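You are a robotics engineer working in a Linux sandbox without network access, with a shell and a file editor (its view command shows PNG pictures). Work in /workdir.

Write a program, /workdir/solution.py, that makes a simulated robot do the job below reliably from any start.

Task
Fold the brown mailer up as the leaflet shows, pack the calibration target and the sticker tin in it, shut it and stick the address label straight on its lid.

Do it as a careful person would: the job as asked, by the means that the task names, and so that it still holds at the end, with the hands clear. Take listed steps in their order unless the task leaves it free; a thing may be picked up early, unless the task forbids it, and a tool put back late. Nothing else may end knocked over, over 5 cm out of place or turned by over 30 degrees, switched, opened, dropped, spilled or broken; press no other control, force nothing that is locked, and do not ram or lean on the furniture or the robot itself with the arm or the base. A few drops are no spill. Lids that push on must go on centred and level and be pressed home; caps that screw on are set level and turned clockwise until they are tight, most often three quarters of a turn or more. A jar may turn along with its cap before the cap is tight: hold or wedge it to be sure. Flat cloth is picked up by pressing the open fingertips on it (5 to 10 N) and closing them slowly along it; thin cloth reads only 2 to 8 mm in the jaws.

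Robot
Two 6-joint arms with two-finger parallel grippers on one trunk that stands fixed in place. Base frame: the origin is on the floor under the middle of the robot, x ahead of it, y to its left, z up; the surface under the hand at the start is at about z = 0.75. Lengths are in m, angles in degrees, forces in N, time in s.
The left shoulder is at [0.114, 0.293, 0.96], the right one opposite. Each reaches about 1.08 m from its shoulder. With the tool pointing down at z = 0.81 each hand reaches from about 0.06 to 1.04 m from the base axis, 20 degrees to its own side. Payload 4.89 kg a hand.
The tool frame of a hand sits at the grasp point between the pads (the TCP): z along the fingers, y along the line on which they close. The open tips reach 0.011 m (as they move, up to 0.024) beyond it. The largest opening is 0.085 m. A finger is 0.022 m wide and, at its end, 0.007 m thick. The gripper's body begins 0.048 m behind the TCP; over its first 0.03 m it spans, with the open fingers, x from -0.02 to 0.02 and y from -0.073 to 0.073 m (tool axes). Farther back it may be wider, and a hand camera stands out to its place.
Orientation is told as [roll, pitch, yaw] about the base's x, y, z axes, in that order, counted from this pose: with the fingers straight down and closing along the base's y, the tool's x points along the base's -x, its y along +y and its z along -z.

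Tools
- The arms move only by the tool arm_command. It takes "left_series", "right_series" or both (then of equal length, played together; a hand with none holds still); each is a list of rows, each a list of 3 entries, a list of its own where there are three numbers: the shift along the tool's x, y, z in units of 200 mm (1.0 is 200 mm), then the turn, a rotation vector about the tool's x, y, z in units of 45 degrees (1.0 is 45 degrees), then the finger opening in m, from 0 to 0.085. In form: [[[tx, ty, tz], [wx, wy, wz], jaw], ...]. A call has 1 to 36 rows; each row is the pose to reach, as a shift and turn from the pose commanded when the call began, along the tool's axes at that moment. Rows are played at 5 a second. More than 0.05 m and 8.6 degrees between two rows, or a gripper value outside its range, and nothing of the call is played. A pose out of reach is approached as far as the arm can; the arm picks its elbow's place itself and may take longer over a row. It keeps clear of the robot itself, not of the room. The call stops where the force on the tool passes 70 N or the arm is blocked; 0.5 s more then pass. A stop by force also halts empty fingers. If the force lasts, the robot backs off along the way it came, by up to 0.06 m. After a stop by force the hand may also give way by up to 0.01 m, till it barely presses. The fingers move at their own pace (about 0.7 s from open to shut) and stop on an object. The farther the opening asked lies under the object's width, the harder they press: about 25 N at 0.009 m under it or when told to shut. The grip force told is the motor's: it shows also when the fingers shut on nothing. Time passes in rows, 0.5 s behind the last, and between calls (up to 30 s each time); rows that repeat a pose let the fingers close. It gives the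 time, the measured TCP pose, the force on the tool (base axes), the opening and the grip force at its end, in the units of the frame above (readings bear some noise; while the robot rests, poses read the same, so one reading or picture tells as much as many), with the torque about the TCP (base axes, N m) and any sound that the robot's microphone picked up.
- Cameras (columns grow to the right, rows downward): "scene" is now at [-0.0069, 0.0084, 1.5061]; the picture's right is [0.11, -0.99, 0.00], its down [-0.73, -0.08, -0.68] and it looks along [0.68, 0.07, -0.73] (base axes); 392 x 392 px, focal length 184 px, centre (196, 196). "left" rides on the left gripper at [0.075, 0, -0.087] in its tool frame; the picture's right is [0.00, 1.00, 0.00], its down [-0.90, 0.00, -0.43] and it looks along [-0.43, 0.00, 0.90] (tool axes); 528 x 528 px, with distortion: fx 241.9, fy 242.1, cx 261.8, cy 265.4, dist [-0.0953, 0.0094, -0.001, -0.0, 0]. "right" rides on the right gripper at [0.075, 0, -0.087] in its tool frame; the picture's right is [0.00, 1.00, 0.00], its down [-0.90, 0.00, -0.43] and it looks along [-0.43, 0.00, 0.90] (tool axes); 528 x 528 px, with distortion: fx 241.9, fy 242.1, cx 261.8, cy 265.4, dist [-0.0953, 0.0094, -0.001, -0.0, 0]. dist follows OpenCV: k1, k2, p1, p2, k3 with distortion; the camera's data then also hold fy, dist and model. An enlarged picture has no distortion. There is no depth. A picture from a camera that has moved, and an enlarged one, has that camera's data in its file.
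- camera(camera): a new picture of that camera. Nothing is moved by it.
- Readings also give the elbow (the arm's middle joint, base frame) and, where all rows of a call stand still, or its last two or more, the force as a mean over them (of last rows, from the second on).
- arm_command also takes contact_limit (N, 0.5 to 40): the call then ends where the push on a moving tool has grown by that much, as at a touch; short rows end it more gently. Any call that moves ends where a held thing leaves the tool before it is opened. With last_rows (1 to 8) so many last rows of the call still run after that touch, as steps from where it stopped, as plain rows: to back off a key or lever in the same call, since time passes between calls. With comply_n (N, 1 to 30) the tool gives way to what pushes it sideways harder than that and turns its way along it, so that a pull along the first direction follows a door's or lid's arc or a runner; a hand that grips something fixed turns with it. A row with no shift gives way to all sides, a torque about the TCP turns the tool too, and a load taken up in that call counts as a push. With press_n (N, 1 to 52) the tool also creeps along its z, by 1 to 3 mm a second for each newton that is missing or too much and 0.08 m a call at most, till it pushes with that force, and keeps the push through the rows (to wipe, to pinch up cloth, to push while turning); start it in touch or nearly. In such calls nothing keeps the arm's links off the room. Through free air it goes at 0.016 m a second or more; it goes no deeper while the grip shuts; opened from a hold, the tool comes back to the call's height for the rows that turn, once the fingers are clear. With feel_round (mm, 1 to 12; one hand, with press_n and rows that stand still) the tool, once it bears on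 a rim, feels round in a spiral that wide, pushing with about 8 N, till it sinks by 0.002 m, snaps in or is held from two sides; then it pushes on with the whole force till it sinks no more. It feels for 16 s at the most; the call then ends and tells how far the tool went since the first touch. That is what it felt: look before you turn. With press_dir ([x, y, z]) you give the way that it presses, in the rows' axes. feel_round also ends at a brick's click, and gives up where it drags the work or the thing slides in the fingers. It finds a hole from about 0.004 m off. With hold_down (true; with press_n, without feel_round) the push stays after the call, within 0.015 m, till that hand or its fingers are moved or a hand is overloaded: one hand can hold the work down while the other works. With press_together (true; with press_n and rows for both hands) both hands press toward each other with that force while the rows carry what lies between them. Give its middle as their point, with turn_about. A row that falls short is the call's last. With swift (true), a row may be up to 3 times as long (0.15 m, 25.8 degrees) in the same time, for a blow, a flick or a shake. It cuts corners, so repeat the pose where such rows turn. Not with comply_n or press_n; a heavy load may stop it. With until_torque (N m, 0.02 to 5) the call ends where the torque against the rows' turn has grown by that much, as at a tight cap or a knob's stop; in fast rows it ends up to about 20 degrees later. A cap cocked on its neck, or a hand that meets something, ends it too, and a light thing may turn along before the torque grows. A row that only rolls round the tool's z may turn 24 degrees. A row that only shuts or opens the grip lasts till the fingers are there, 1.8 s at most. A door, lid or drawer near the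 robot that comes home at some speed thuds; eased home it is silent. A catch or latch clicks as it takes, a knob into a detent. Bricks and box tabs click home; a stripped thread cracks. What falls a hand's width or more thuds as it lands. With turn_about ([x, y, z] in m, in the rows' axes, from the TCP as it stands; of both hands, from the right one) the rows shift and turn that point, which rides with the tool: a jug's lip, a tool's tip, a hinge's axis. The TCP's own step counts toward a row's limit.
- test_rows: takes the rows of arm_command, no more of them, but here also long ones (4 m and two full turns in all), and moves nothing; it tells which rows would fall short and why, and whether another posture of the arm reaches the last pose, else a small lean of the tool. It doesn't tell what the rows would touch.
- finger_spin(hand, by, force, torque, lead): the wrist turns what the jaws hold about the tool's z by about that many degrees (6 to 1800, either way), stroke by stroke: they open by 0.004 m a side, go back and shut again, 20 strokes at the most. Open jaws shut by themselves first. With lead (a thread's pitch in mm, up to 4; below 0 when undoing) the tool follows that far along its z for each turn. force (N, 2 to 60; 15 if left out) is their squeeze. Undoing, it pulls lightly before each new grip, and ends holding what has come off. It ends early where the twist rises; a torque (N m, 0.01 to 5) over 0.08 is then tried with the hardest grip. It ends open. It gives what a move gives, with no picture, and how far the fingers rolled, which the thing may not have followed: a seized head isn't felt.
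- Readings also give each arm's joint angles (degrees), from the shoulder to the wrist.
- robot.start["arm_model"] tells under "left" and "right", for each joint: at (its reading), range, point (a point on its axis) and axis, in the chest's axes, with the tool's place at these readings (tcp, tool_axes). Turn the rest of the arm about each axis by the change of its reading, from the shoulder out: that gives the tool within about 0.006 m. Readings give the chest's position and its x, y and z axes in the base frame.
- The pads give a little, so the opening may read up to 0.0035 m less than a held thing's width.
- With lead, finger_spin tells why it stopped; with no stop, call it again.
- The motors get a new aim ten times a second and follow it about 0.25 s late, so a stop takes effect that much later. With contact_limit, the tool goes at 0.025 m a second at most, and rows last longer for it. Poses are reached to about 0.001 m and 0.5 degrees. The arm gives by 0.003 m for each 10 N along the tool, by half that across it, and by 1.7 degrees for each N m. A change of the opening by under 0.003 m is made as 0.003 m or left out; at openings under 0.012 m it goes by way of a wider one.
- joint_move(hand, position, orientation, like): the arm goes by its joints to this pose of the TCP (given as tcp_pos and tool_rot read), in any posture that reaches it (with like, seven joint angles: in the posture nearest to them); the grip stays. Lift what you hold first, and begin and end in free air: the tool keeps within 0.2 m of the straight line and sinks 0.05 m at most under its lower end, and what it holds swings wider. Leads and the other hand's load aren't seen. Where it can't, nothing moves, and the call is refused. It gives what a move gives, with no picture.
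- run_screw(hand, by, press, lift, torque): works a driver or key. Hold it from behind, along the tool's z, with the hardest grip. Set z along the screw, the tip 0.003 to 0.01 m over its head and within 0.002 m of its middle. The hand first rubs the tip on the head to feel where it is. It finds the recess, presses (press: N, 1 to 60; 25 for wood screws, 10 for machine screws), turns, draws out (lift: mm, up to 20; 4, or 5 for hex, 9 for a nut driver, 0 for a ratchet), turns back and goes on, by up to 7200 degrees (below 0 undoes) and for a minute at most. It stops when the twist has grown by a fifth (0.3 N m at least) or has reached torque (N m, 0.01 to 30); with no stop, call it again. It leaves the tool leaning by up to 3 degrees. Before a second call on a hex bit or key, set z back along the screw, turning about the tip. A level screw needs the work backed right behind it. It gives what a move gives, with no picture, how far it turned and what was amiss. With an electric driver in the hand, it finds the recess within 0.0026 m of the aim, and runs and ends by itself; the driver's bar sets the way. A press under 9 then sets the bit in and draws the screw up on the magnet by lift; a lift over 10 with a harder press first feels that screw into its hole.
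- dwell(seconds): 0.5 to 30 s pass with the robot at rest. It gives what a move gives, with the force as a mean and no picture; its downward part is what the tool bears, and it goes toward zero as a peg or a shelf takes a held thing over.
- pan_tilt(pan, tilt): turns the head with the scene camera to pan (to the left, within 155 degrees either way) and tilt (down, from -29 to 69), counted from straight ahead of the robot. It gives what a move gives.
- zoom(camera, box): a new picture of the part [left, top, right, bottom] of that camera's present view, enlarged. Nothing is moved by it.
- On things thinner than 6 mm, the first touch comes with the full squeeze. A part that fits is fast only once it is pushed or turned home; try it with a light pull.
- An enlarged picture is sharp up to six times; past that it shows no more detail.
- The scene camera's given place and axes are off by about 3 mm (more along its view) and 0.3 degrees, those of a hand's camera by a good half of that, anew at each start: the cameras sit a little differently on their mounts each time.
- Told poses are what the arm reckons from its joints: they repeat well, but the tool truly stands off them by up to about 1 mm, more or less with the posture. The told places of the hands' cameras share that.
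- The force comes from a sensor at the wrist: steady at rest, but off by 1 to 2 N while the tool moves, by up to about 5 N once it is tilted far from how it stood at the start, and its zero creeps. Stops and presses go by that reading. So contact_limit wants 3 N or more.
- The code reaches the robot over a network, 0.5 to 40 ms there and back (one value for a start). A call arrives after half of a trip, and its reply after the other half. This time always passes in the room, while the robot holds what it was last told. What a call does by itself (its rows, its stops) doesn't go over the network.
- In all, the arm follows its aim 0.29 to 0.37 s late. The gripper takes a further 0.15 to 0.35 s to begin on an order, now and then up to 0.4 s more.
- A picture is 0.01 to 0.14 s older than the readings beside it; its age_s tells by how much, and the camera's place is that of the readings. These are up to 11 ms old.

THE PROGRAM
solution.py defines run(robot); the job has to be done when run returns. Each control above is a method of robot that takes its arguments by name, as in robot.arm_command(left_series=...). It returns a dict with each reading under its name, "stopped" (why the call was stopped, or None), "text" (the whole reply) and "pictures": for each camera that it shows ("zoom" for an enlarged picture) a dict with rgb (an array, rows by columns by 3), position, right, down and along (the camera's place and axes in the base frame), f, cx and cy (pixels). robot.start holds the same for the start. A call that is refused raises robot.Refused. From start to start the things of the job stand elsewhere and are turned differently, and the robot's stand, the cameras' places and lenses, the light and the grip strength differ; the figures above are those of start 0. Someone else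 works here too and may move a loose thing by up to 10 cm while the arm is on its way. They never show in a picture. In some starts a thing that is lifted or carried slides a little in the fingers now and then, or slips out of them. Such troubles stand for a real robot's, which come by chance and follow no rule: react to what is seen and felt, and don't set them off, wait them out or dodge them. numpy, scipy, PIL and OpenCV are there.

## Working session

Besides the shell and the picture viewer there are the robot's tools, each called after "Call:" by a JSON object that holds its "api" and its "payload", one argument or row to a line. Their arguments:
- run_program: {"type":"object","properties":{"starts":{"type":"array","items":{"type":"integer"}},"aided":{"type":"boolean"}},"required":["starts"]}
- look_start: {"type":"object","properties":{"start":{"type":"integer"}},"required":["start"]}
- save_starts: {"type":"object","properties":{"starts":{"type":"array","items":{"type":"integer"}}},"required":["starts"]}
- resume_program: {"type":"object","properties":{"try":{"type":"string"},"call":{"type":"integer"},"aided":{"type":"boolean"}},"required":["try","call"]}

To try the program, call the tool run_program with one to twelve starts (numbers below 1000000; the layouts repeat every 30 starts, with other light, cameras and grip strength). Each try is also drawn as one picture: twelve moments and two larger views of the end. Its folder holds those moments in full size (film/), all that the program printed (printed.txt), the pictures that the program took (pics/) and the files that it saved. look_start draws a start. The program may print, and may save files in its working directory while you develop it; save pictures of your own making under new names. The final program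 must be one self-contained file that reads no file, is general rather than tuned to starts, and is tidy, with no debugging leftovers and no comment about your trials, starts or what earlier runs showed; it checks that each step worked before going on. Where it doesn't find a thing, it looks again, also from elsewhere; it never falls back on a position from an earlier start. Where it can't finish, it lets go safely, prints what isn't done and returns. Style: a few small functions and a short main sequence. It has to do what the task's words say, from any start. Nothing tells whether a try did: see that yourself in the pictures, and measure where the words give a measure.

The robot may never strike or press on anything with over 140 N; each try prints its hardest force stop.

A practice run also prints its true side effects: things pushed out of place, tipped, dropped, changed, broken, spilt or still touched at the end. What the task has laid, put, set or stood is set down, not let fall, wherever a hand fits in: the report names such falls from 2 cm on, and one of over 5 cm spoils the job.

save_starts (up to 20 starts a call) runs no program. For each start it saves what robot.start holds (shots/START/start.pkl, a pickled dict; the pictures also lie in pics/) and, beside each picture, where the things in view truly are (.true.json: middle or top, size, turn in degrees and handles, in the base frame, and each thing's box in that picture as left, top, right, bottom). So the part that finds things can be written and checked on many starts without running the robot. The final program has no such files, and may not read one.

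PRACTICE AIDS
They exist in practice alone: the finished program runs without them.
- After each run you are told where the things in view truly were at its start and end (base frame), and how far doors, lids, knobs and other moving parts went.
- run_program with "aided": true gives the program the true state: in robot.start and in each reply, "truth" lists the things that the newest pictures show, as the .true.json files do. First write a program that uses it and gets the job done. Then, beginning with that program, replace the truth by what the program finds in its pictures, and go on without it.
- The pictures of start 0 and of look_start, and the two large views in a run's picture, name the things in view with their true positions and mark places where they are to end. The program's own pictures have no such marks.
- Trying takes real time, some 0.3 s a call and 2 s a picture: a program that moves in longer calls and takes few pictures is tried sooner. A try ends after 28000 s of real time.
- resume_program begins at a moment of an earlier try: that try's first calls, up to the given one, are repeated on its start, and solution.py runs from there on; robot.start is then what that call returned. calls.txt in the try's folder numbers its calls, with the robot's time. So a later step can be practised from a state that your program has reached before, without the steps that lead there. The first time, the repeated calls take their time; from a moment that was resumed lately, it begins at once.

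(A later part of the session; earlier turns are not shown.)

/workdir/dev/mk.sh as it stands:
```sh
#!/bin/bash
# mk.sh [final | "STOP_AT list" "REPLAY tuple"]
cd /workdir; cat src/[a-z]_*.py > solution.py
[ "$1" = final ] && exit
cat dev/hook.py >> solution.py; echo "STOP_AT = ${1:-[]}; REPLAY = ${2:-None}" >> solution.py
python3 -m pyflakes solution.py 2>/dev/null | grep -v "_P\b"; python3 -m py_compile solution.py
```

```bash
cd /workdir; rm -rf keep/src_v6; cp -r src keep/src_v6; dev/mk.sh final; dev/lg.sh -s 072; for s in 57 60 50 51; do dev/lg.sh -s 071_start$s; done
```

```text
== runs/072_start29
AGAIN #24 35s slide_to_station
AGAIN #28 42s slide_blank
   #190 inside [-28.7   7.7]
   #218 inside [39.3  5.7]
   #257 lid height 57.1
   #285 lid height 59.4
PRINT The mailer is folded, packed, shut and labelled.
end #294 571s real 996s cpu 22s |tuck88 lid92
== runs/072_start67
AGAIN #24 41s slide_to_station
AGAIN #28 47s slide_blank
AGAIN #36 65s slide_to_station
AGAIN #40 69s slide_blank
   #204 inside [-31.4   9.6]
   #221 sticker tin (540.3,222.7,-0.9) err(0.3,0.8,0.1) sup 0.49
   #232 inside [36.6  7.3]
   #271 lid height 56.5
   #299 lid height 58.6
PRINT The mailer is folded, packed, shut and labelled.
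end #308 588s real 994s cpu 23s |tuck88 lid92
== runs/072_start74
   #4 feeder (683.3,-172.3,258.4) err(2.4,-0.2,0.4) sup 0.46
AGAIN #24 41s slide_to_station
AGAIN #28 48s slide_blank
   #191 inside [-30.9   3.3]
   #208 sticker tin (592.9,347.4,0.0) err(-2.9,-2.4,0.0) sup 0.68
   #219 inside [36.8  3.9]
   #258 lid height 57.4
   #286 lid height 59.6
PRINT The mailer is folded, packed, shut and labelled.
end #295 570s real 963s cpu 23s |tuck88 lid92
== runs/072_start76
   #25 mailer (630.0,-37.7,-120.3) err(97.9,47.9,48.7) sup 0.10 |
AGAIN #29 53s slide_to_station
AGAIN #33 65s slide_blank
   #36 row 25 (right): the force on the tool changed by as mu
AGAIN #41 85s slide_to_station
AGAIN #45 90s slide_blank
   #207 inside [-29.6   4.6]
AGAIN #228 434s pick sticker tin
   #238 sticker tin (544.8,221.0,-0.5) err(2.8,1.0,-0.5) sup 0.49
   #249 inside [39.4  4.3]
   #289 lid height 57.3
   #317 lid height 59.5
PRINT The mailer is folded, packed, shut and labelled.
end #326 623s real 1035s cpu 30s |tuck88 lid92
== runs/072_start89
AGAIN #24 36s slide_to_station
AGAIN #28 41s slide_blank
   #161 calibration target None sup 0.11
   #192 inside [-30.7   6.5]
   #209 sticker tin (645.4,217.9,-1.0) err(2.5,-2.1,-0.0) sup 0.47
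   #220 inside [36.7  4.6]
   #259 lid height 57.6
   #287 lid height 59.8
PRINT The mailer is folded, packed, shut and labelled.
end #296 570s real 924s cpu 24s |tuck88 lid92
== runs/072_start91
AGAIN #24 46s slide_to_station
AGAIN #28 50s slide_blank
   #192 inside [-30.9   4.7]
   #220 inside [36.8  3.6]
   #259 lid height 57.8
   #277 label (510.0,87.3,-89.3) err(2.7,-4.0,0.7) tilt33 sup 0.85
   #287 lid height 60.5
PRINT The mailer is folded, packed, shut and labelled.
end #296 561s real 944s cpu 22s |tuck88 lid92
== runs/071_start57
   #180 inside [-29.8   6.4]
PRINT Backing out because the sticker tin has left the fingers.
   #209 sticker tin None sup 0.36
AGAIN #212 401s pick sticker tin
AGAIN #219 410s put sticker tin
   #222 sticker tin (545.2,217.1,0.1) err(-2.2,2.9,0.1) sup 0.49
   #233 inside [37.9  4.9]
   #272 lid height 57.4
   #300 lid height 59.3
PRINT The mailer is folded, packed, shut and labelled.
end #309 590s real 789s cpu 21s |tuck88 lid92
== runs/071_start60
AGAIN #24 38s slide_to_station
AGAIN #28 44s slide_blank
   #198 inside [-31.1   6.8]
   #215 sticker tin (541.0,218.5,-0.1) err(-1.0,1.5,-0.1) sup 0.48
   #226 inside [35.6  3.8]
   #265 lid height 56.8
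   #293 lid height 58.8
PRINT The mailer is folded, packed, shut and labelled.
end #302 577s real 790s cpu 22s |lid92 tuck88
== runs/071_start50
   #4 feeder (727.8,-225.4,299.3) err(-0.4,-5.7,0.3) sup 0.68
   #178 inside [-28.9   5.9]
   #195 sticker tin (535.6,217.7,0.4) err(0.6,-2.3,0.4) sup 0.68
   #206 inside [37.9  4.8]
   #245 lid height 57.2
   #249 feeder (727.7,-224.0,299.5) err(-1.7,-5.2,0.5) sup 0.65
   #263 label (549.1,37.3,-88.0) err(1.6,-4.9,1.0) tilt35 sup 0.84
   #273 lid height 59.3
PRINT The mailer is folded, packed, shut and labelled.
end #282 530s real 695s cpu 18s |lid92 tuck88
== runs/071_start51
   #179 inside [-30.6   9.3]
   #196 sticker tin (544.1,216.3,-0.7) err(-0.2,3.7,0.3) sup 0.49
   #207 inside [36.9  8.7]
   #246 lid height 57.1
   #274 lid height 59.6
PRINT The mailer is folded, packed, shut and labelled.
end #283 530s real 695s cpu 19s |lid92 tuck88
```

View /workdir/runs/072_start29/film.png

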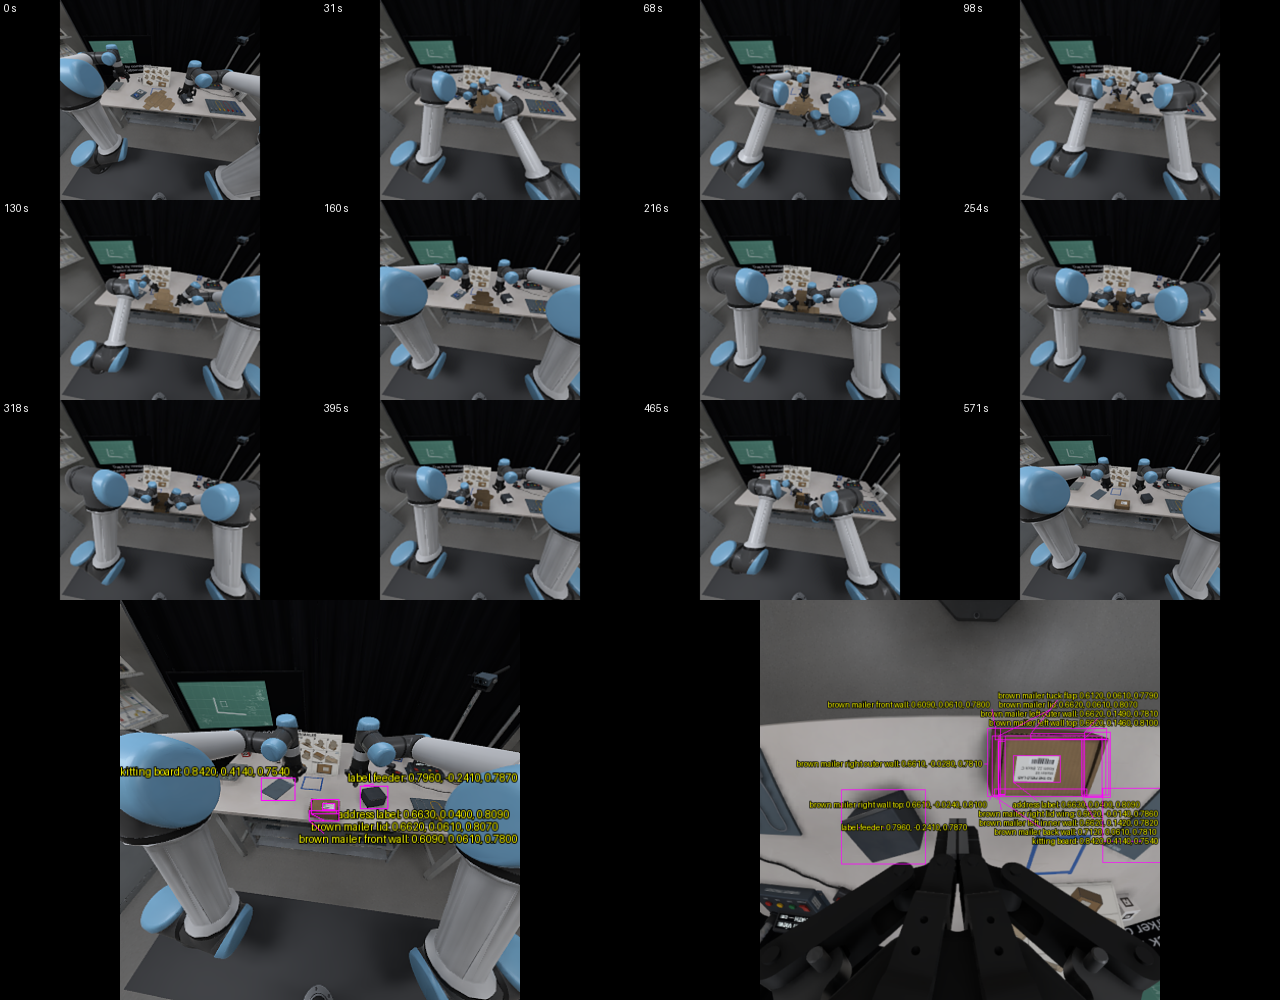

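Call:
{"api": "run_program", "payload": {
  "starts": [204,205,206,207,208,209,210,211,212,213,214,215]
}}

```text
start 204: the program ran to its end; ended at 584 s after 309 calls; force stops 0; side effects: none; picture: runs/073_start204/film.png
truly, at the start (base frame, m): brown mailer middle [0.625, -0.131, 0.751], turned -126.0 degrees; calibration target middle [0.687, 0.205, 0.766], turned -24.0 degrees; brown mailer inside top [0.628, -0.134, 0.753], turned -126.0 degrees; sticker tin middle [0.728, 0.28, 0.766], turned -36.0 degrees; address label middle [0.615, -0.43, 0.825], turned -117.0 degrees; label feeder middle [0.669, -0.458, 0.787], turned -117.0 degrees; brown mailer right lid wing middle [0.698, -0.304, 0.751], turned to 0.0 degrees (shut 90.0, open 0.0); brown mailer right back ear middle [0.627, -0.265, 0.751], turned to 0.0 degrees (shut 90.0, open 0.0); kitting board middle [0.705, 0.238, 0.754], turned -29.0 degrees; brown mailer right wall top middle [0.538, -0.253, 0.751], turned to -0.0 degrees (shut 90.0, open 0.0); brown mailer right inner wall middle [0.52, -0.279, 0.751], turned to -0.0 degrees (shut 90.0, open 0.0); brown mailer right outer wall middle [0.557, -0.227, 0.751], turned to -0.0 degrees (shut 90.0, open 0.0); brown mailer lid middle [0.755, -0.224, 0.751], turned to -0.0 degrees (shut 90.0, open 0.0); brown mailer left front ear middle [0.624, 0.002, 0.751], turned to -0.0 degrees (shut 90.0, open 0.0); brown mailer back wall middle [0.691, -0.178, 0.751], turned to -0.0 degrees (shut 90.0, open 0.0); brown mailer tuck flap middle [0.816, -0.268, 0.751], turned to -0.0 degrees (shut 90.0, open 0.0)
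truly, at the end (base frame, m): address label middle [0.501, -0.015, 0.809], turned -89.0 degrees; brown mailer left wall top middle [0.499, 0.092, 0.81], turned to 89.0 degrees (shut 90.0, open 0.0); brown mailer right wall top middle [0.503, -0.078, 0.81], turned to 86.6 degrees (shut 90.0, open 0.0); brown mailer left lid wing middle [0.501, 0.082, 0.786], turned to 95.6 degrees (shut 90.0, open 0.0); brown mailer right lid wing middle [0.504, -0.068, 0.786], turned to 95.7 degrees (shut 90.0, open 0.0); brown mailer left outer wall middle [0.499, 0.095, 0.781], turned to 89.5 degrees (shut 90.0, open 0.0); brown mailer right outer wall middle [0.503, -0.082, 0.781], turned to 89.5 degrees (shut 90.0, open 0.0); brown mailer left inner wall middle [0.499, 0.088, 0.781], turned to 90.3 degrees (shut 90.0, open 0.0); brown mailer right inner wall middle [0.503, -0.075, 0.782], turned to 92.6 degrees (shut 90.0, open 0.0); brown mailer lid middle [0.502, 0.007, 0.807], turned to 91.5 degrees (shut 90.0, open 0.0); brown mailer back wall middle [0.552, 0.008, 0.781], turned to 91.2 degrees (shut 90.0, open 0.0); brown mailer front wall middle [0.449, 0.006, 0.78], turned to 89.3 degrees (shut 90.0, open 0.0); brown mailer tuck flap middle [0.452, 0.006, 0.779], turned to 88.0 degrees (shut 90.0, open 0.0); kitting board middle [0.711, 0.255, 0.754], turned -30.0 degrees; label feeder middle [0.669, -0.458, 0.787], turned -117.0 degrees
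truly, parts that move: brown mailer right lid wing turns from 90 (shut) to 0 (open) degrees: 0 at the start, 0 to 167.6 on the way, 95.7 at the end; brown mailer right back ear turns from 90 (shut) to 0 (open) degrees: 0 at the start, -29 to 116.3 on the way, 89.5 at the end; brown mailer right wall top turns from 90 (shut) to 0 (open) degrees: -0 at the start, -0.8 to 96.1 on the way, 86.6 at the end; brown mailer right inner wall turns from 90 (shut) to 0 (open) degrees: -0 at the start, -0 to 110.6 on the way, 92.6 at the end; brown mailer right outer wall turns from 90 (shut) to 0 (open) degrees: -0 at the start, -0 to 90.4 on the way, 89.5 at the end; brown mailer lid turns from 90 (shut) to 0 (open) degrees: -0 at the start, -0.5 to 91.5 on the way, 91.5 at the end; brown mailer left front ear turns from 90 (shut) to 0 (open) degrees: -0 at the start, -11.1 to 117.6 on the way, 89.4 at the end; brown mailer back wall turns from 90 (shut) to 0 (open) degrees: -0 at the start, -0 to 148.6 on the way, 91.2 at the end
The mailer is folded, packed, shut and labelled.

start 205: the program ran to its end; ended at 556 s after 291 calls; force stops 0; side effects: none; picture: runs/073_start205/film.png
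truly, at the start (base frame, m): brown mailer middle [0.579, 0.069, 0.751], turned -112.0 degrees; calibration target middle [0.662, 0.443, 0.766], turned -84.0 degrees; brown mailer inside top [0.583, 0.067, 0.753], turned -112.0 degrees; sticker tin middle [0.747, 0.444, 0.766], turned -96.0 degrees; address label middle [0.489, -0.249, 0.825], turned -94.0 degrees; brown mailer right back ear middle [0.611, -0.061, 0.751], turned to 0.0 degrees (shut 90.0, open 0.0); brown mailer right wall top middle [0.522, -0.07, 0.751], turned to -0.0 degrees (shut 90.0, open 0.0); brown mailer right outer wall middle [0.535, -0.04, 0.751], turned to -0.0 degrees (shut 90.0, open 0.0); brown mailer right lid wing middle [0.69, -0.083, 0.751], turned to 0.0 degrees (shut 90.0, open 0.0); brown mailer right inner wall middle [0.51, -0.099, 0.751], turned to -0.0 degrees (shut 90.0, open 0.0); label feeder middle [0.55, -0.253, 0.787], turned -94.0 degrees; brown mailer back wall middle [0.654, 0.038, 0.751], turned to -0.0 degrees (shut 90.0, open 0.0); kitting board middle [0.7, 0.444, 0.754], turned -89.0 degrees; brown mailer lid middle [0.727, 0.008, 0.751], turned to -0.0 degrees (shut 90.0, open 0.0); brown mailer right front ear middle [0.465, 0.0, 0.751], turned to -0.0 degrees (shut 90.0, open 0.0); brown mailer tuck flap middle [0.796, -0.02, 0.751], turned to -0.0 degrees (shut 90.0, open 0.0)
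truly, at the end (base frame, m): address label middle [0.453, 0.074, 0.809], turned -91.0 degrees; brown mailer right wall top middle [0.452, 0.011, 0.81], turned to 89.2 degrees (shut 90.0, open 0.0); brown mailer left wall top middle [0.453, 0.181, 0.81], turned to 87.7 degrees (shut 90.0, open 0.0); brown mailer right lid wing middle [0.454, 0.021, 0.786], turned to 96.8 degrees (shut 90.0, open 0.0); brown mailer left lid wing middle [0.454, 0.171, 0.786], turned to 95.2 degrees (shut 90.0, open 0.0); brown mailer right outer wall middle [0.452, 0.007, 0.781], turned to 89.5 degrees (shut 90.0, open 0.0); brown mailer left outer wall middle [0.453, 0.184, 0.781], turned to 89.5 degrees (shut 90.0, open 0.0); brown mailer right inner wall middle [0.452, 0.015, 0.781], turned to 90.1 degrees (shut 90.0, open 0.0); brown mailer left inner wall middle [0.453, 0.177, 0.782], turned to 91.6 degrees (shut 90.0, open 0.0); brown mailer lid middle [0.453, 0.096, 0.807], turned to 91.5 degrees (shut 90.0, open 0.0); brown mailer back wall middle [0.504, 0.096, 0.781], turned to 91.2 degrees (shut 90.0, open 0.0); brown mailer front wall middle [0.401, 0.096, 0.78], turned to 89.3 degrees (shut 90.0, open 0.0); brown mailer tuck flap middle [0.404, 0.096, 0.779], turned to 88.0 degrees (shut 90.0, open 0.0); label feeder middle [0.55, -0.253, 0.787], turned -94.0 degrees; kitting board middle [0.7, 0.444, 0.754], turned -89.0 degrees
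truly, parts that move: brown mailer right back ear turns from 90 (shut) to 0 (open) degrees: 0 at the start, -37.8 to 116.3 on the way, 89.5 at the end; brown mailer right wall top turns from 90 (shut) to 0 (open) degrees: -0 at the start, -1.1 to 98 on the way, 89.2 at the end; brown mailer right outer wall turns from 90 (shut) to 0 (open) degrees: -0 at the start, -0 to 90.4 on the way, 89.5 at the end; brown mailer right lid wing turns from 90 (shut) to 0 (open) degrees: 0 at the start, 0 to 169.6 on the way, 96.8 at the end; brown mailer right inner wall turns from 90 (shut) to 0 (open) degrees: -0 at the start, -0 to 103.3 on the way, 90.1 at the end; brown mailer back wall turns from 90 (shut) to 0 (open) degrees: -0 at the start, -0 to 150.9 on the way, 91.2 at the end; brown mailer lid turns from 90 (shut) to 0 (open) degrees: -0 at the start, -0.7 to 91.5 on the way, 91.5 at the end; brown mailer right front ear turns from 90 (shut) to 0 (open) degrees: -0 at the start, -11.3 to 110.8 on the way, 89.4 at the end
The mailer is folded, packed, shut and labelled.

start 206: the program ran to its end; ended at 534 s after 283 calls; force stops 0; side effects: none; picture: runs/073_start206/film.png
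truly, at the start (base frame, m): brown mailer middle [0.641, 0.086, 0.751], turned -78.0 degrees; calibration target middle [0.827, 0.402, 0.766], turned 129.0 degrees; brown mailer inside top [0.645, 0.087, 0.753], turned -78.0 degrees; sticker tin middle [0.755, 0.354, 0.766], turned 117.0 degrees; address label middle [0.606, -0.292, 0.825], turned -93.0 degrees; brown mailer right front ear middle [0.587, -0.036, 0.751], turned to -0.0 degrees (shut 90.0, open 0.0); brown mailer right inner wall middle [0.68, -0.091, 0.751], turned to -0.0 degrees (shut 90.0, open 0.0); brown mailer right wall top middle [0.673, -0.06, 0.751], turned to -0.0 degrees (shut 90.0, open 0.0); brown mailer right outer wall middle [0.666, -0.029, 0.751], turned to -0.0 degrees (shut 90.0, open 0.0); label feeder middle [0.667, -0.295, 0.787], turned -93.0 degrees; brown mailer front wall middle [0.562, 0.069, 0.751], turned to 0.0 degrees (shut 90.0, open 0.0); brown mailer left inner wall middle [0.602, 0.263, 0.751], turned to -0.0 degrees (shut 90.0, open 0.0); brown mailer right back ear middle [0.741, -0.002, 0.751], turned to 0.0 degrees (shut 90.0, open 0.0); brown mailer left wall top middle [0.609, 0.232, 0.751], turned to -0.0 degrees (shut 90.0, open 0.0); brown mailer left outer wall middle [0.616, 0.201, 0.751], turned to -0.0 degrees (shut 90.0, open 0.0); brown mailer left back ear middle [0.695, 0.208, 0.751], turned to 0.0 degrees (shut 90.0, open 0.0)
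truly, at the end (base frame, m): address label middle [0.555, 0.041, 0.809], turned -91.0 degrees; brown mailer right wall top middle [0.555, -0.024, 0.81], turned to 86.4 degrees (shut 90.0, open 0.0); brown mailer left wall top middle [0.556, 0.147, 0.81], turned to 87.7 degrees (shut 90.0, open 0.0); brown mailer right lid wing middle [0.556, -0.013, 0.786], turned to 95.0 degrees (shut 90.0, open 0.0); brown mailer right outer wall middle [0.555, -0.027, 0.781], turned to 89.5 degrees (shut 90.0, open 0.0); brown mailer left lid wing middle [0.557, 0.136, 0.786], turned to 96.1 degrees (shut 90.0, open 0.0); brown mailer right inner wall middle [0.555, -0.02, 0.782], turned to 92.9 degrees (shut 90.0, open 0.0); brown mailer left outer wall middle [0.556, 0.15, 0.781], turned to 89.5 degrees (shut 90.0, open 0.0); brown mailer left inner wall middle [0.556, 0.143, 0.782], turned to 91.6 degrees (shut 90.0, open 0.0); brown mailer lid middle [0.556, 0.062, 0.807], turned to 91.5 degrees (shut 90.0, open 0.0); brown mailer back wall middle [0.607, 0.061, 0.781], turned to 91.2 degrees (shut 90.0, open 0.0); brown mailer front wall middle [0.504, 0.062, 0.78], turned to 89.3 degrees (shut 90.0, open 0.0); brown mailer tuck flap middle [0.507, 0.062, 0.779], turned to 88.0 degrees (shut 90.0, open 0.0); label feeder middle [0.667, -0.295, 0.787], turned -93.0 degrees; kitting board middle [0.795, 0.381, 0.754], turned 124.0 degrees
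truly, parts that move: brown mailer right front ear turns from 90 (shut) to 0 (open) degrees: -0 at the start, -11 to 112.6 on the way, 89.4 at the end; brown mailer right inner wall turns from 90 (shut) to 0 (open) degrees: -0 at the start, -0 to 102 on the way, 92.9 at the end; brown mailer right wall top turns from 90 (shut) to 0 (open) degrees: -0 at the start, -0.9 to 92.6 on the way, 86.4 at the end; brown mailer right outer wall turns from 90 (shut) to 0 (open) degrees: -0 at the start, -0 to 90.4 on the way, 89.5 at the end; brown mailer front wall turns from 90 (shut) to 0 (open) degrees: 0 at the start, 0 to 140.1 on the way, 89.3 at the end; brown mailer left inner wall turns from 90 (shut) to 0 (open) degrees: -0 at the start, -0 to 109.9 on the way, 91.6 at the end; brown mailer right back ear turns from 90 (shut) to 0 (open) degrees: 0 at the start, -32.2 to 114 on the way, 89.5 at the end; brown mailer left wall top turns from 90 (shut) to 0 (open) degrees: -0 at the start, -0 to 98.2 on the way, 87.7 at the end
The mailer is folded, packed, shut and labelled.

start 207: the program ran to its end; ended at 21 s after 14 calls; force stops 0; side effects: none; picture: runs/073_start207/film.png
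truly, at the start (base frame, m): brown mailer middle [0.697, 0.073, 0.751], turned -9.0 degrees; calibration target middle [0.759, 0.427, 0.766], turned -88.0 degrees; brown mailer inside top [0.698, 0.077, 0.753], turned -9.0 degrees; sticker tin middle [0.845, 0.422, 0.766], turned -100.0 degrees; address label middle [0.62, -0.33, 0.825], turned -53.0 degrees; label feeder middle [0.669, -0.293, 0.787], turned -53.0 degrees; brown mailer left front ear middle [0.579, 0.012, 0.751], turned to -0.0 degrees (shut 90.0, open 0.0); brown mailer front wall middle [0.685, -0.006, 0.751], turned to 0.0 degrees (shut 90.0, open 0.0); brown mailer left outer wall middle [0.581, 0.091, 0.751], turned to -0.0 degrees (shut 90.0, open 0.0); brown mailer left wall top middle [0.549, 0.096, 0.751], turned to -0.0 degrees (shut 90.0, open 0.0); brown mailer left inner wall middle [0.518, 0.101, 0.751], turned to -0.0 degrees (shut 90.0, open 0.0); brown mailer right front ear middle [0.791, -0.021, 0.751], turned to -0.0 degrees (shut 90.0, open 0.0)
truly, at the end (base frame, m): brown mailer middle [0.697, 0.073, 0.751], turned -9.0 degrees; calibration target middle [0.759, 0.427, 0.766], turned -88.0 degrees; brown mailer inside top [0.698, 0.077, 0.753], turned -9.0 degrees; sticker tin middle [0.845, 0.422, 0.766], turned -100.0 degrees; address label middle [0.62, -0.33, 0.825], turned -53.0 degrees; brown mailer left lid wing middle [0.625, 0.246, 0.751], turned to 0.0 degrees (shut 90.0, open 0.0); label feeder middle [0.669, -0.293, 0.787], turned -53.0 degrees; brown mailer left back ear middle [0.603, 0.168, 0.751], turned to 0.0 degrees (shut 90.0, open 0.0); brown mailer lid middle [0.722, 0.231, 0.751], turned to -0.0 degrees (shut 90.0, open 0.0); brown mailer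 tuck flap middle [0.733, 0.305, 0.751], turned to -0.0 degrees (shut 90.0, open 0.0); brown mailer left front ear middle [0.579, 0.012, 0.751], turned to -0.0 degrees (shut 90.0, open 0.0); brown mailer back wall middle [0.71, 0.153, 0.751], turned to -0.0 degrees (shut 90.0, open 0.0); brown mailer front wall middle [0.685, -0.006, 0.751], turned to 0.0 degrees (shut 90.0, open 0.0); brown mailer left wall top middle [0.549, 0.096, 0.751], turned to -0.0 degrees (shut 90.0, open 0.0); brown mailer left outer wall middle [0.581, 0.091, 0.751], turned to -0.0 degrees (shut 90.0, open 0.0); brown mailer left inner wall middle [0.518, 0.101, 0.751], turned to -0.0 degrees (shut 90.0, open 0.0)
truly, parts that move: brown mailer left front ear turns from 90 (shut) to 0 (open) degrees: -0 at the start, -0 to -0 on the way, -0 at the end; brown mailer front wall turns from 90 (shut) to 0 (open) degrees: 0 at the start, 0 to 0 on the way, 0 at the end; brown mailer left outer wall turns from 90 (shut) to 0 (open) degrees: -0 at the start, -0 to -0 on the way, -0 at the end; brown mailer left wall top turns from 90 (shut) to 0 (open) degrees: -0 at the start, -0 to -0 on the way, -0 at the end; brown mailer left inner wall turns from 90 (shut) to 0 (open) degrees: -0 at the start, -0 to -0 on the way, -0 at the end; brown mailer right front ear turns from 90 (shut) to 0 (open) degrees: -0 at the start, -0 to -0 on the way, -0 at the end; brown mailer left lid wing turns from 90 (shut) to 0 (open) degrees: 0 at the start, 0 to 0 on the way, 0 at the end; brown mailer lid turns from 90 (shut) to 0 (open) degrees: -0 at the start, -0 to -0 on the way, -0 at the end
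Stopped because the mailer, the kitting board, the label feeder or the table's edge is not in sight. Not done: fold the mailer, pack the calibration target, pack the sticker tin, shut the lid, stick the label on.

start 208: the program ran to its end; ended at 545 s after 285 calls; force stops 0; side effects: none; picture: runs/073_start208/film.png
truly, at the start (base frame, m): brown mailer middle [0.686, -0.006, 0.751], turned -127.0 degrees; calibration target middle [0.678, 0.389, 0.766], turned -165.0 degrees; brown mailer inside top [0.689, -0.008, 0.753], turned -127.0 degrees; sticker tin middle [0.693, 0.304, 0.766], turned -177.0 degrees; address label middle [0.619, -0.349, 0.825], turned -92.0 degrees; brown mailer right inner wall middle [0.578, -0.151, 0.751], turned to -0.0 degrees (shut 90.0, open 0.0); brown mailer right wall top middle [0.597, -0.126, 0.751], turned to -0.0 degrees (shut 90.0, open 0.0); brown mailer right outer wall middle [0.616, -0.1, 0.751], turned to -0.0 degrees (shut 90.0, open 0.0); brown mailer right front ear middle [0.559, -0.045, 0.751], turned to -0.0 degrees (shut 90.0, open 0.0); brown mailer right back ear middle [0.685, -0.139, 0.751], turned to 0.0 degrees (shut 90.0, open 0.0); label feeder middle [0.68, -0.351, 0.787], turned -92.0 degrees; brown mailer right lid wing middle [0.756, -0.18, 0.751], turned to 0.0 degrees (shut 90.0, open 0.0); brown mailer front wall middle [0.622, 0.042, 0.751], turned to 0.0 degrees (shut 90.0, open 0.0); brown mailer back wall middle [0.751, -0.054, 0.751], turned to -0.0 degrees (shut 90.0, open 0.0); kitting board middle [0.685, 0.351, 0.754], turned -170.0 degrees; brown mailer lid middle [0.814, -0.101, 0.751], turned to -0.0 degrees (shut 90.0, open 0.0)
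truly, at the end (base frame, m): address label middle [0.606, -0.019, 0.809], turned -89.0 degrees; brown mailer right wall top middle [0.607, -0.085, 0.81], turned to 87.6 degrees (shut 90.0, open 0.0); brown mailer left wall top middle [0.604, 0.086, 0.81], turned to 89.7 degrees (shut 90.0, open 0.0); brown mailer right lid wing middle [0.608, -0.074, 0.786], turned to 96.1 degrees (shut 90.0, open 0.0); brown mailer right outer wall middle [0.607, -0.088, 0.781], turned to 89.5 degrees (shut 90.0, open 0.0); brown mailer left lid wing middle [0.606, 0.075, 0.786], turned to 95.9 degrees (shut 90.0, open 0.0); brown mailer right inner wall middle [0.607, -0.081, 0.782], turned to 91.7 degrees (shut 90.0, open 0.0); brown mailer left outer wall middle [0.604, 0.089, 0.781], turned to 89.5 degrees (shut 90.0, open 0.0); brown mailer left inner wall middle [0.604, 0.082, 0.781], turned to 89.6 degrees (shut 90.0, open 0.0); brown mailer lid middle [0.606, 0.0, 0.807], turned to 91.5 degrees (shut 90.0, open 0.0); brown mailer front wall middle [0.554, 0.0, 0.78], turned to 89.3 degrees (shut 90.0, open 0.0); brown mailer tuck flap middle [0.557, 0.0, 0.779], turned to 88.0 degrees (shut 90.0, open 0.0); brown mailer back wall middle [0.656, 0.001, 0.781], turned to 91.1 degrees (shut 90.0, open 0.0); label feeder middle [0.68, -0.351, 0.787], turned -92.0 degrees; kitting board middle [0.685, 0.351, 0.754], turned -170.0 degrees
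truly, parts that move: brown mailer right inner wall turns from 90 (shut) to 0 (open) degrees: -0 at the start, -0 to 103.4 on the way, 91.7 at the end; brown mailer right wall top turns from 90 (shut) to 0 (open) degrees: -0 at the start, -0.8 to 92.6 on the way, 87.6 at the end; brown mailer right outer wall turns from 90 (shut) to 0 (open) degrees: -0 at the start, -0 to 90.4 on the way, 89.5 at the end; brown mailer right front ear turns from 90 (shut) to 0 (open) degrees: -0 at the start, -10.5 to 115.8 on the way, 89.4 at the end; brown mailer right back ear turns from 90 (shut) to 0 (open) degrees: 0 at the start, -28.1 to 116 on the way, 89.5 at the end; brown mailer right lid wing turns from 90 (shut) to 0 (open) degrees: 0 at the start, 0 to 168.1 on the way, 96.1 at the end; brown mailer front wall turns from 90 (shut) to 0 (open) degrees: 0 at the start, 0 to 139.8 on the way, 89.3 at the end; brown mailer back wall turns from 90 (shut) to 0 (open) degrees: -0 at the start, -0 to 148.4 on the way, 91.1 at the end
The mailer is folded, packed, shut and labelled.

start 209: the program ran to its end; ended at 567 s after 301 calls; force stops 0; side effects: none; picture: runs/073_start209/film.png
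truly, at the start (base frame, m): brown mailer middle [0.783, 0.161, 0.751], turned 153.0 degrees; calibration target middle [0.876, 0.398, 0.766], turned 69.0 degrees; brown mailer inside top [0.781, 0.157, 0.753], turned 153.0 degrees; sticker tin middle [0.799, 0.435, 0.766], turned 57.0 degrees; address label middle [0.739, -0.262, 0.825], turned -69.0 degrees; brown mailer tuck flap middle [0.675, -0.047, 0.751], turned to -0.0 degrees (shut 90.0, open 0.0); brown mailer right lid wing middle [0.622, 0.064, 0.751], turned to 0.0 degrees (shut 90.0, open 0.0); brown mailer lid middle [0.709, 0.019, 0.751], turned to -0.0 degrees (shut 90.0, open 0.0); label feeder middle [0.796, -0.241, 0.787], turned -69.0 degrees; brown mailer left lid wing middle [0.796, -0.026, 0.751], turned to 0.0 degrees (shut 90.0, open 0.0); brown mailer right back ear middle [0.651, 0.14, 0.751], turned to 0.0 degrees (shut 90.0, open 0.0); brown mailer back wall middle [0.746, 0.089, 0.751], turned to -0.0 degrees (shut 90.0, open 0.0); brown mailer right inner wall middle [0.622, 0.244, 0.751], turned to -0.0 degrees (shut 90.0, open 0.0); brown mailer right front ear middle [0.724, 0.28, 0.751], turned to -0.0 degrees (shut 90.0, open 0.0); brown mailer right wall top middle [0.65, 0.23, 0.751], turned to -0.0 degrees (shut 90.0, open 0.0); brown mailer left back ear middle [0.842, 0.041, 0.751], turned to 0.0 degrees (shut 90.0, open 0.0)
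truly, at the end (base frame, m): address label middle [0.655, 0.041, 0.809], turned -92.0 degrees; brown mailer right wall top middle [0.655, -0.024, 0.81], turned to 86.8 degrees (shut 90.0, open 0.0); brown mailer left wall top middle [0.657, 0.147, 0.81], turned to 89.0 degrees (shut 90.0, open 0.0); brown mailer right lid wing middle [0.656, -0.013, 0.786], turned to 96.7 degrees (shut 90.0, open 0.0); brown mailer right outer wall middle [0.655, -0.027, 0.781], turned to 89.5 degrees (shut 90.0, open 0.0); brown mailer left lid wing middle [0.658, 0.137, 0.786], turned to 94.5 degrees (shut 90.0, open 0.0); brown mailer right inner wall middle [0.655, -0.02, 0.782], turned to 92.5 degrees (shut 90.0, open 0.0); brown mailer left outer wall middle [0.657, 0.15, 0.781], turned to 89.5 degrees (shut 90.0, open 0.0); brown mailer left inner wall middle [0.657, 0.143, 0.781], turned to 90.3 degrees (shut 90.0, open 0.0); brown mailer lid middle [0.656, 0.061, 0.807], turned to 91.5 degrees (shut 90.0, open 0.0); brown mailer front wall middle [0.604, 0.062, 0.78], turned to 89.3 degrees (shut 90.0, open 0.0); brown mailer tuck flap middle [0.607, 0.062, 0.779], turned to 88.0 degrees (shut 90.0, open 0.0); brown mailer back wall middle [0.707, 0.061, 0.781], turned to 91.2 degrees (shut 90.0, open 0.0); label feeder middle [0.796, -0.241, 0.787], turned -69.0 degrees; kitting board middle [0.842, 0.414, 0.754], turned 64.0 degrees
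truly, parts that move: brown mailer tuck flap turns from 90 (shut) to 0 (open) degrees: -0 at the start, -13.5 to 104.7 on the way, 88 at the end; brown mailer right lid wing turns from 90 (shut) to 0 (open) degrees: 0 at the start, 0 to 169.7 on the way, 96.7 at the end; brown mailer lid turns from 90 (shut) to 0 (open) degrees: -0 at the start, -0 to 91.5 on the way, 91.5 at the end; brown mailer left lid wing turns from 90 (shut) to 0 (open) degrees: 0 at the start, 0 to 165.6 on the way, 94.5 at the end; brown mailer right back ear turns from 90 (shut) to 0 (open) degrees: 0 at the start, -33.7 to 131.1 on the way, 89.4 at the end; brown mailer back wall turns from 90 (shut) to 0 (open) degrees: -0 at the start, -0.2 to 149.8 on the way, 91.2 at the end; brown mailer right inner wall turns from 90 (shut) to 0 (open) degrees: -0 at the start, -0 to 110 on the way, 92.5 at the end; brown mailer right front ear turns from 90 (shut) to 0 (open) degrees: -0 at the start, -12.2 to 110.9 on the way, 89.4 at the end
The mailer is folded, packed, shut and labelled.

start 210: the program ran to its end; ended at 553 s after 283 calls; force stops 0; side effects: none; picture: runs/073_start210/film.png
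truly, at the start (base frame, m): brown mailer middle [0.667, 0.173, 0.751], turned -119.0 degrees; calibration target middle [0.735, 0.479, 0.766], turned -102.0 degrees; brown mailer inside top [0.671, 0.171, 0.753], turned -119.0 degrees; sticker tin middle [0.818, 0.454, 0.766], turned -114.0 degrees; address label middle [0.674, -0.185, 0.825], turned -76.0 degrees; brown mailer right inner wall middle [0.579, 0.015, 0.751], turned to -0.0 degrees (shut 90.0, open 0.0); brown mailer right wall top middle [0.594, 0.042, 0.751], turned to -0.0 degrees (shut 90.0, open 0.0); brown mailer right outer wall middle [0.61, 0.07, 0.751], turned to -0.0 degrees (shut 90.0, open 0.0); brown mailer right back ear middle [0.684, 0.041, 0.751], turned to 0.0 degrees (shut 90.0, open 0.0); brown mailer right front ear middle [0.546, 0.118, 0.751], turned to -0.0 degrees (shut 90.0, open 0.0); label feeder middle [0.733, -0.17, 0.787], turned -76.0 degrees; brown mailer right lid wing middle [0.759, 0.009, 0.751], turned to 0.0 degrees (shut 90.0, open 0.0); brown mailer left front ear middle [0.651, 0.305, 0.751], turned to -0.0 degrees (shut 90.0, open 0.0); brown mailer front wall middle [0.597, 0.212, 0.751], turned to 0.0 degrees (shut 90.0, open 0.0); brown mailer back wall middle [0.738, 0.134, 0.751], turned to -0.0 degrees (shut 90.0, open 0.0); brown mailer left outer wall middle [0.725, 0.275, 0.751], turned to -0.0 degrees (shut 90.0, open 0.0)
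truly, at the end (base frame, m): address label middle [0.557, 0.041, 0.809], turned -88.0 degrees; brown mailer left wall top middle [0.556, 0.146, 0.81], turned to 89.3 degrees (shut 90.0, open 0.0); brown mailer right wall top middle [0.559, -0.024, 0.81], turned to 85.0 degrees (shut 90.0, open 0.0); brown mailer left lid wing middle [0.557, 0.136, 0.786], turned to 94.6 degrees (shut 90.0, open 0.0); brown mailer right lid wing middle [0.559, -0.015, 0.786], turned to 93.6 degrees (shut 90.0, open 0.0); brown mailer left outer wall middle [0.556, 0.15, 0.781], turned to 89.5 degrees (shut 90.0, open 0.0); brown mailer right outer wall middle [0.559, -0.028, 0.781], turned to 89.5 degrees (shut 90.0, open 0.0); brown mailer left inner wall middle [0.556, 0.142, 0.781], turned to 90.0 degrees (shut 90.0, open 0.0); brown mailer right inner wall middle [0.558, -0.02, 0.782], turned to 94.3 degrees (shut 90.0, open 0.0); brown mailer lid middle [0.558, 0.061, 0.807], turned to 91.5 degrees (shut 90.0, open 0.0); brown mailer back wall middle [0.608, 0.062, 0.781], turned to 91.2 degrees (shut 90.0, open 0.0); brown mailer front wall middle [0.505, 0.06, 0.78], turned to 89.3 degrees (shut 90.0, open 0.0); brown mailer tuck flap middle [0.508, 0.06, 0.779], turned to 88.0 degrees (shut 90.0, open 0.0); label feeder middle [0.733, -0.17, 0.787], turned -76.0 degrees; kitting board middle [0.772, 0.468, 0.754], turned -107.0 degrees
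truly, parts that move: brown mailer right inner wall turns from 90 (shut) to 0 (open) degrees: -0 at the start, -0 to 110.1 on the way, 94.3 at the end; brown mailer right wall top turns from 90 (shut) to 0 (open) degrees: -0 at the start, -1.2 to 97.9 on the way, 85 at the end; brown mailer right outer wall turns from 90 (shut) to 0 (open) degrees: -0 at the start, -0 to 90.4 on the way, 89.5 at the end; brown mailer right back ear turns from 90 (shut) to 0 (open) degrees: 0 at the start, -50.5 to 115.2 on the way, 89.5 at the end; brown mailer right front ear turns from 90 (shut) to 0 (open) degrees: -0 at the start, -17 to 112.6 on the way, 89.4 at the end; brown mailer right lid wing turns from 90 (shut) to 0 (open) degrees: 0 at the start, 0 to 164 on the way, 93.6 at the end; brown mailer left front ear turns from 90 (shut) to 0 (open) degrees: -0 at the start, -17 to 114 on the way, 89.4 at the end; brown mailer front wall turns from 90 (shut) to 0 (open) degrees: 0 at the start, 0 to 142.4 on the way, 89.3 at the end
The mailer is folded, packed, shut and labelled.

start 211: the program ran to its end; ended at 564 s after 295 calls; force stops 0; side effects: none; picture: runs/073_start211/film.png
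truly, at the start (base frame, m): brown mailer middle [0.668, 0.019, 0.751], turned 0.0 degrees; calibration target middle [0.604, 0.434, 0.766], turned 81.0 degrees; brown mailer inside top [0.668, 0.023, 0.753], turned 0.0 degrees; sticker tin middle [0.52, 0.454, 0.766], turned 69.0 degrees; address label middle [0.548, -0.218, 0.825], turned -100.0 degrees; label feeder middle [0.608, -0.229, 0.787], turned -100.0 degrees; brown mailer left front ear middle [0.56, -0.06, 0.751], turned to -0.0 degrees (shut 90.0, open 0.0); brown mailer front wall middle [0.668, -0.061, 0.751], turned to 0.0 degrees (shut 90.0, open 0.0); brown mailer left outer wall middle [0.55, 0.019, 0.751], turned to -0.0 degrees (shut 90.0, open 0.0); brown mailer left wall top middle [0.518, 0.02, 0.751], turned to -0.0 degrees (shut 90.0, open 0.0); brown mailer left inner wall middle [0.487, 0.02, 0.751], turned to -0.0 degrees (shut 90.0, open 0.0); brown mailer tuck flap middle [0.669, 0.254, 0.751], turned to -0.0 degrees (shut 90.0, open 0.0); kitting board middle [0.567, 0.443, 0.754], turned 76.0 degrees; brown mailer left back ear middle [0.561, 0.099, 0.751], turned to 0.0 degrees (shut 90.0, open 0.0); brown mailer lid middle [0.669, 0.178, 0.751], turned to -0.0 degrees (shut 90.0, open 0.0); brown mailer right front ear middle [0.775, -0.061, 0.751], turned to -0.0 degrees (shut 90.0, open 0.0)
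truly, at the end (base frame, m): address label middle [0.509, 0.092, 0.809], turned -89.0 degrees; brown mailer right wall top middle [0.51, 0.027, 0.81], turned to 88.2 degrees (shut 90.0, open 0.0); brown mailer left wall top middle [0.508, 0.197, 0.81], turned to 88.8 degrees (shut 90.0, open 0.0); brown mailer right lid wing middle [0.511, 0.037, 0.786], turned to 95.2 degrees (shut 90.0, open 0.0); brown mailer right outer wall middle [0.51, 0.023, 0.781], turned to 89.5 degrees (shut 90.0, open 0.0); brown mailer left lid wing middle [0.509, 0.187, 0.786], turned to 94.0 degrees (shut 90.0, open 0.0); brown mailer right inner wall middle [0.51, 0.03, 0.782], turned to 91.1 degrees (shut 90.0, open 0.0); brown mailer left outer wall middle [0.508, 0.2, 0.781], turned to 89.5 degrees (shut 90.0, open 0.0); brown mailer left inner wall middle [0.508, 0.193, 0.781], turned to 90.5 degrees (shut 90.0, open 0.0); brown mailer lid middle [0.509, 0.112, 0.807], turned to 91.5 degrees (shut 90.0, open 0.0); brown mailer back wall middle [0.56, 0.112, 0.781], turned to 91.2 degrees (shut 90.0, open 0.0); brown mailer front wall middle [0.457, 0.111, 0.78], turned to 89.3 degrees (shut 90.0, open 0.0); brown mailer tuck flap middle [0.46, 0.111, 0.779], turned to 88.0 degrees (shut 90.0, open 0.0); label feeder middle [0.608, -0.229, 0.787], turned -100.0 degrees; kitting board middle [0.567, 0.443, 0.754], turned 76.0 degrees
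truly, parts that move: brown mailer left front ear turns from 90 (shut) to 0 (open) degrees: -0 at the start, -12.2 to 114.8 on the way, 89.4 at the end; brown mailer front wall turns from 90 (shut) to 0 (open) degrees: 0 at the start, 0 to 140.7 on the way, 89.3 at the end; brown mailer left outer wall turns from 90 (shut) to 0 (open) degrees: -0 at the start, -0 to 90.4 on the way, 89.5 at the end; brown mailer left wall top turns from 90 (shut) to 0 (open) degrees: -0 at the start, -0 to 98.2 on the way, 88.8 at the end; brown mailer left inner wall turns from 90 (shut) to 0 (open) degrees: -0 at the start, -0 to 109.7 on the way, 90.5 at the end; brown mailer tuck flap turns from 90 (shut) to 0 (open) degrees: -0 at the start, -0 to 105.6 on the way, 88 at the end; brown mailer left back ear turns from 90 (shut) to 0 (open) degrees: 0 at the start, -33.4 to 114.8 on the way, 89.4 at the end; brown mailer lid turns from 90 (shut) to 0 (open) degrees: -0 at the start, -0.6 to 91.5 on the way, 91.5 at the end
The mailer is folded, packed, shut and labelled.

start 212: the program ran to its end; ended at 561 s after 294 calls; force stops 0; side effects: none; picture: runs/073_start212/film.png
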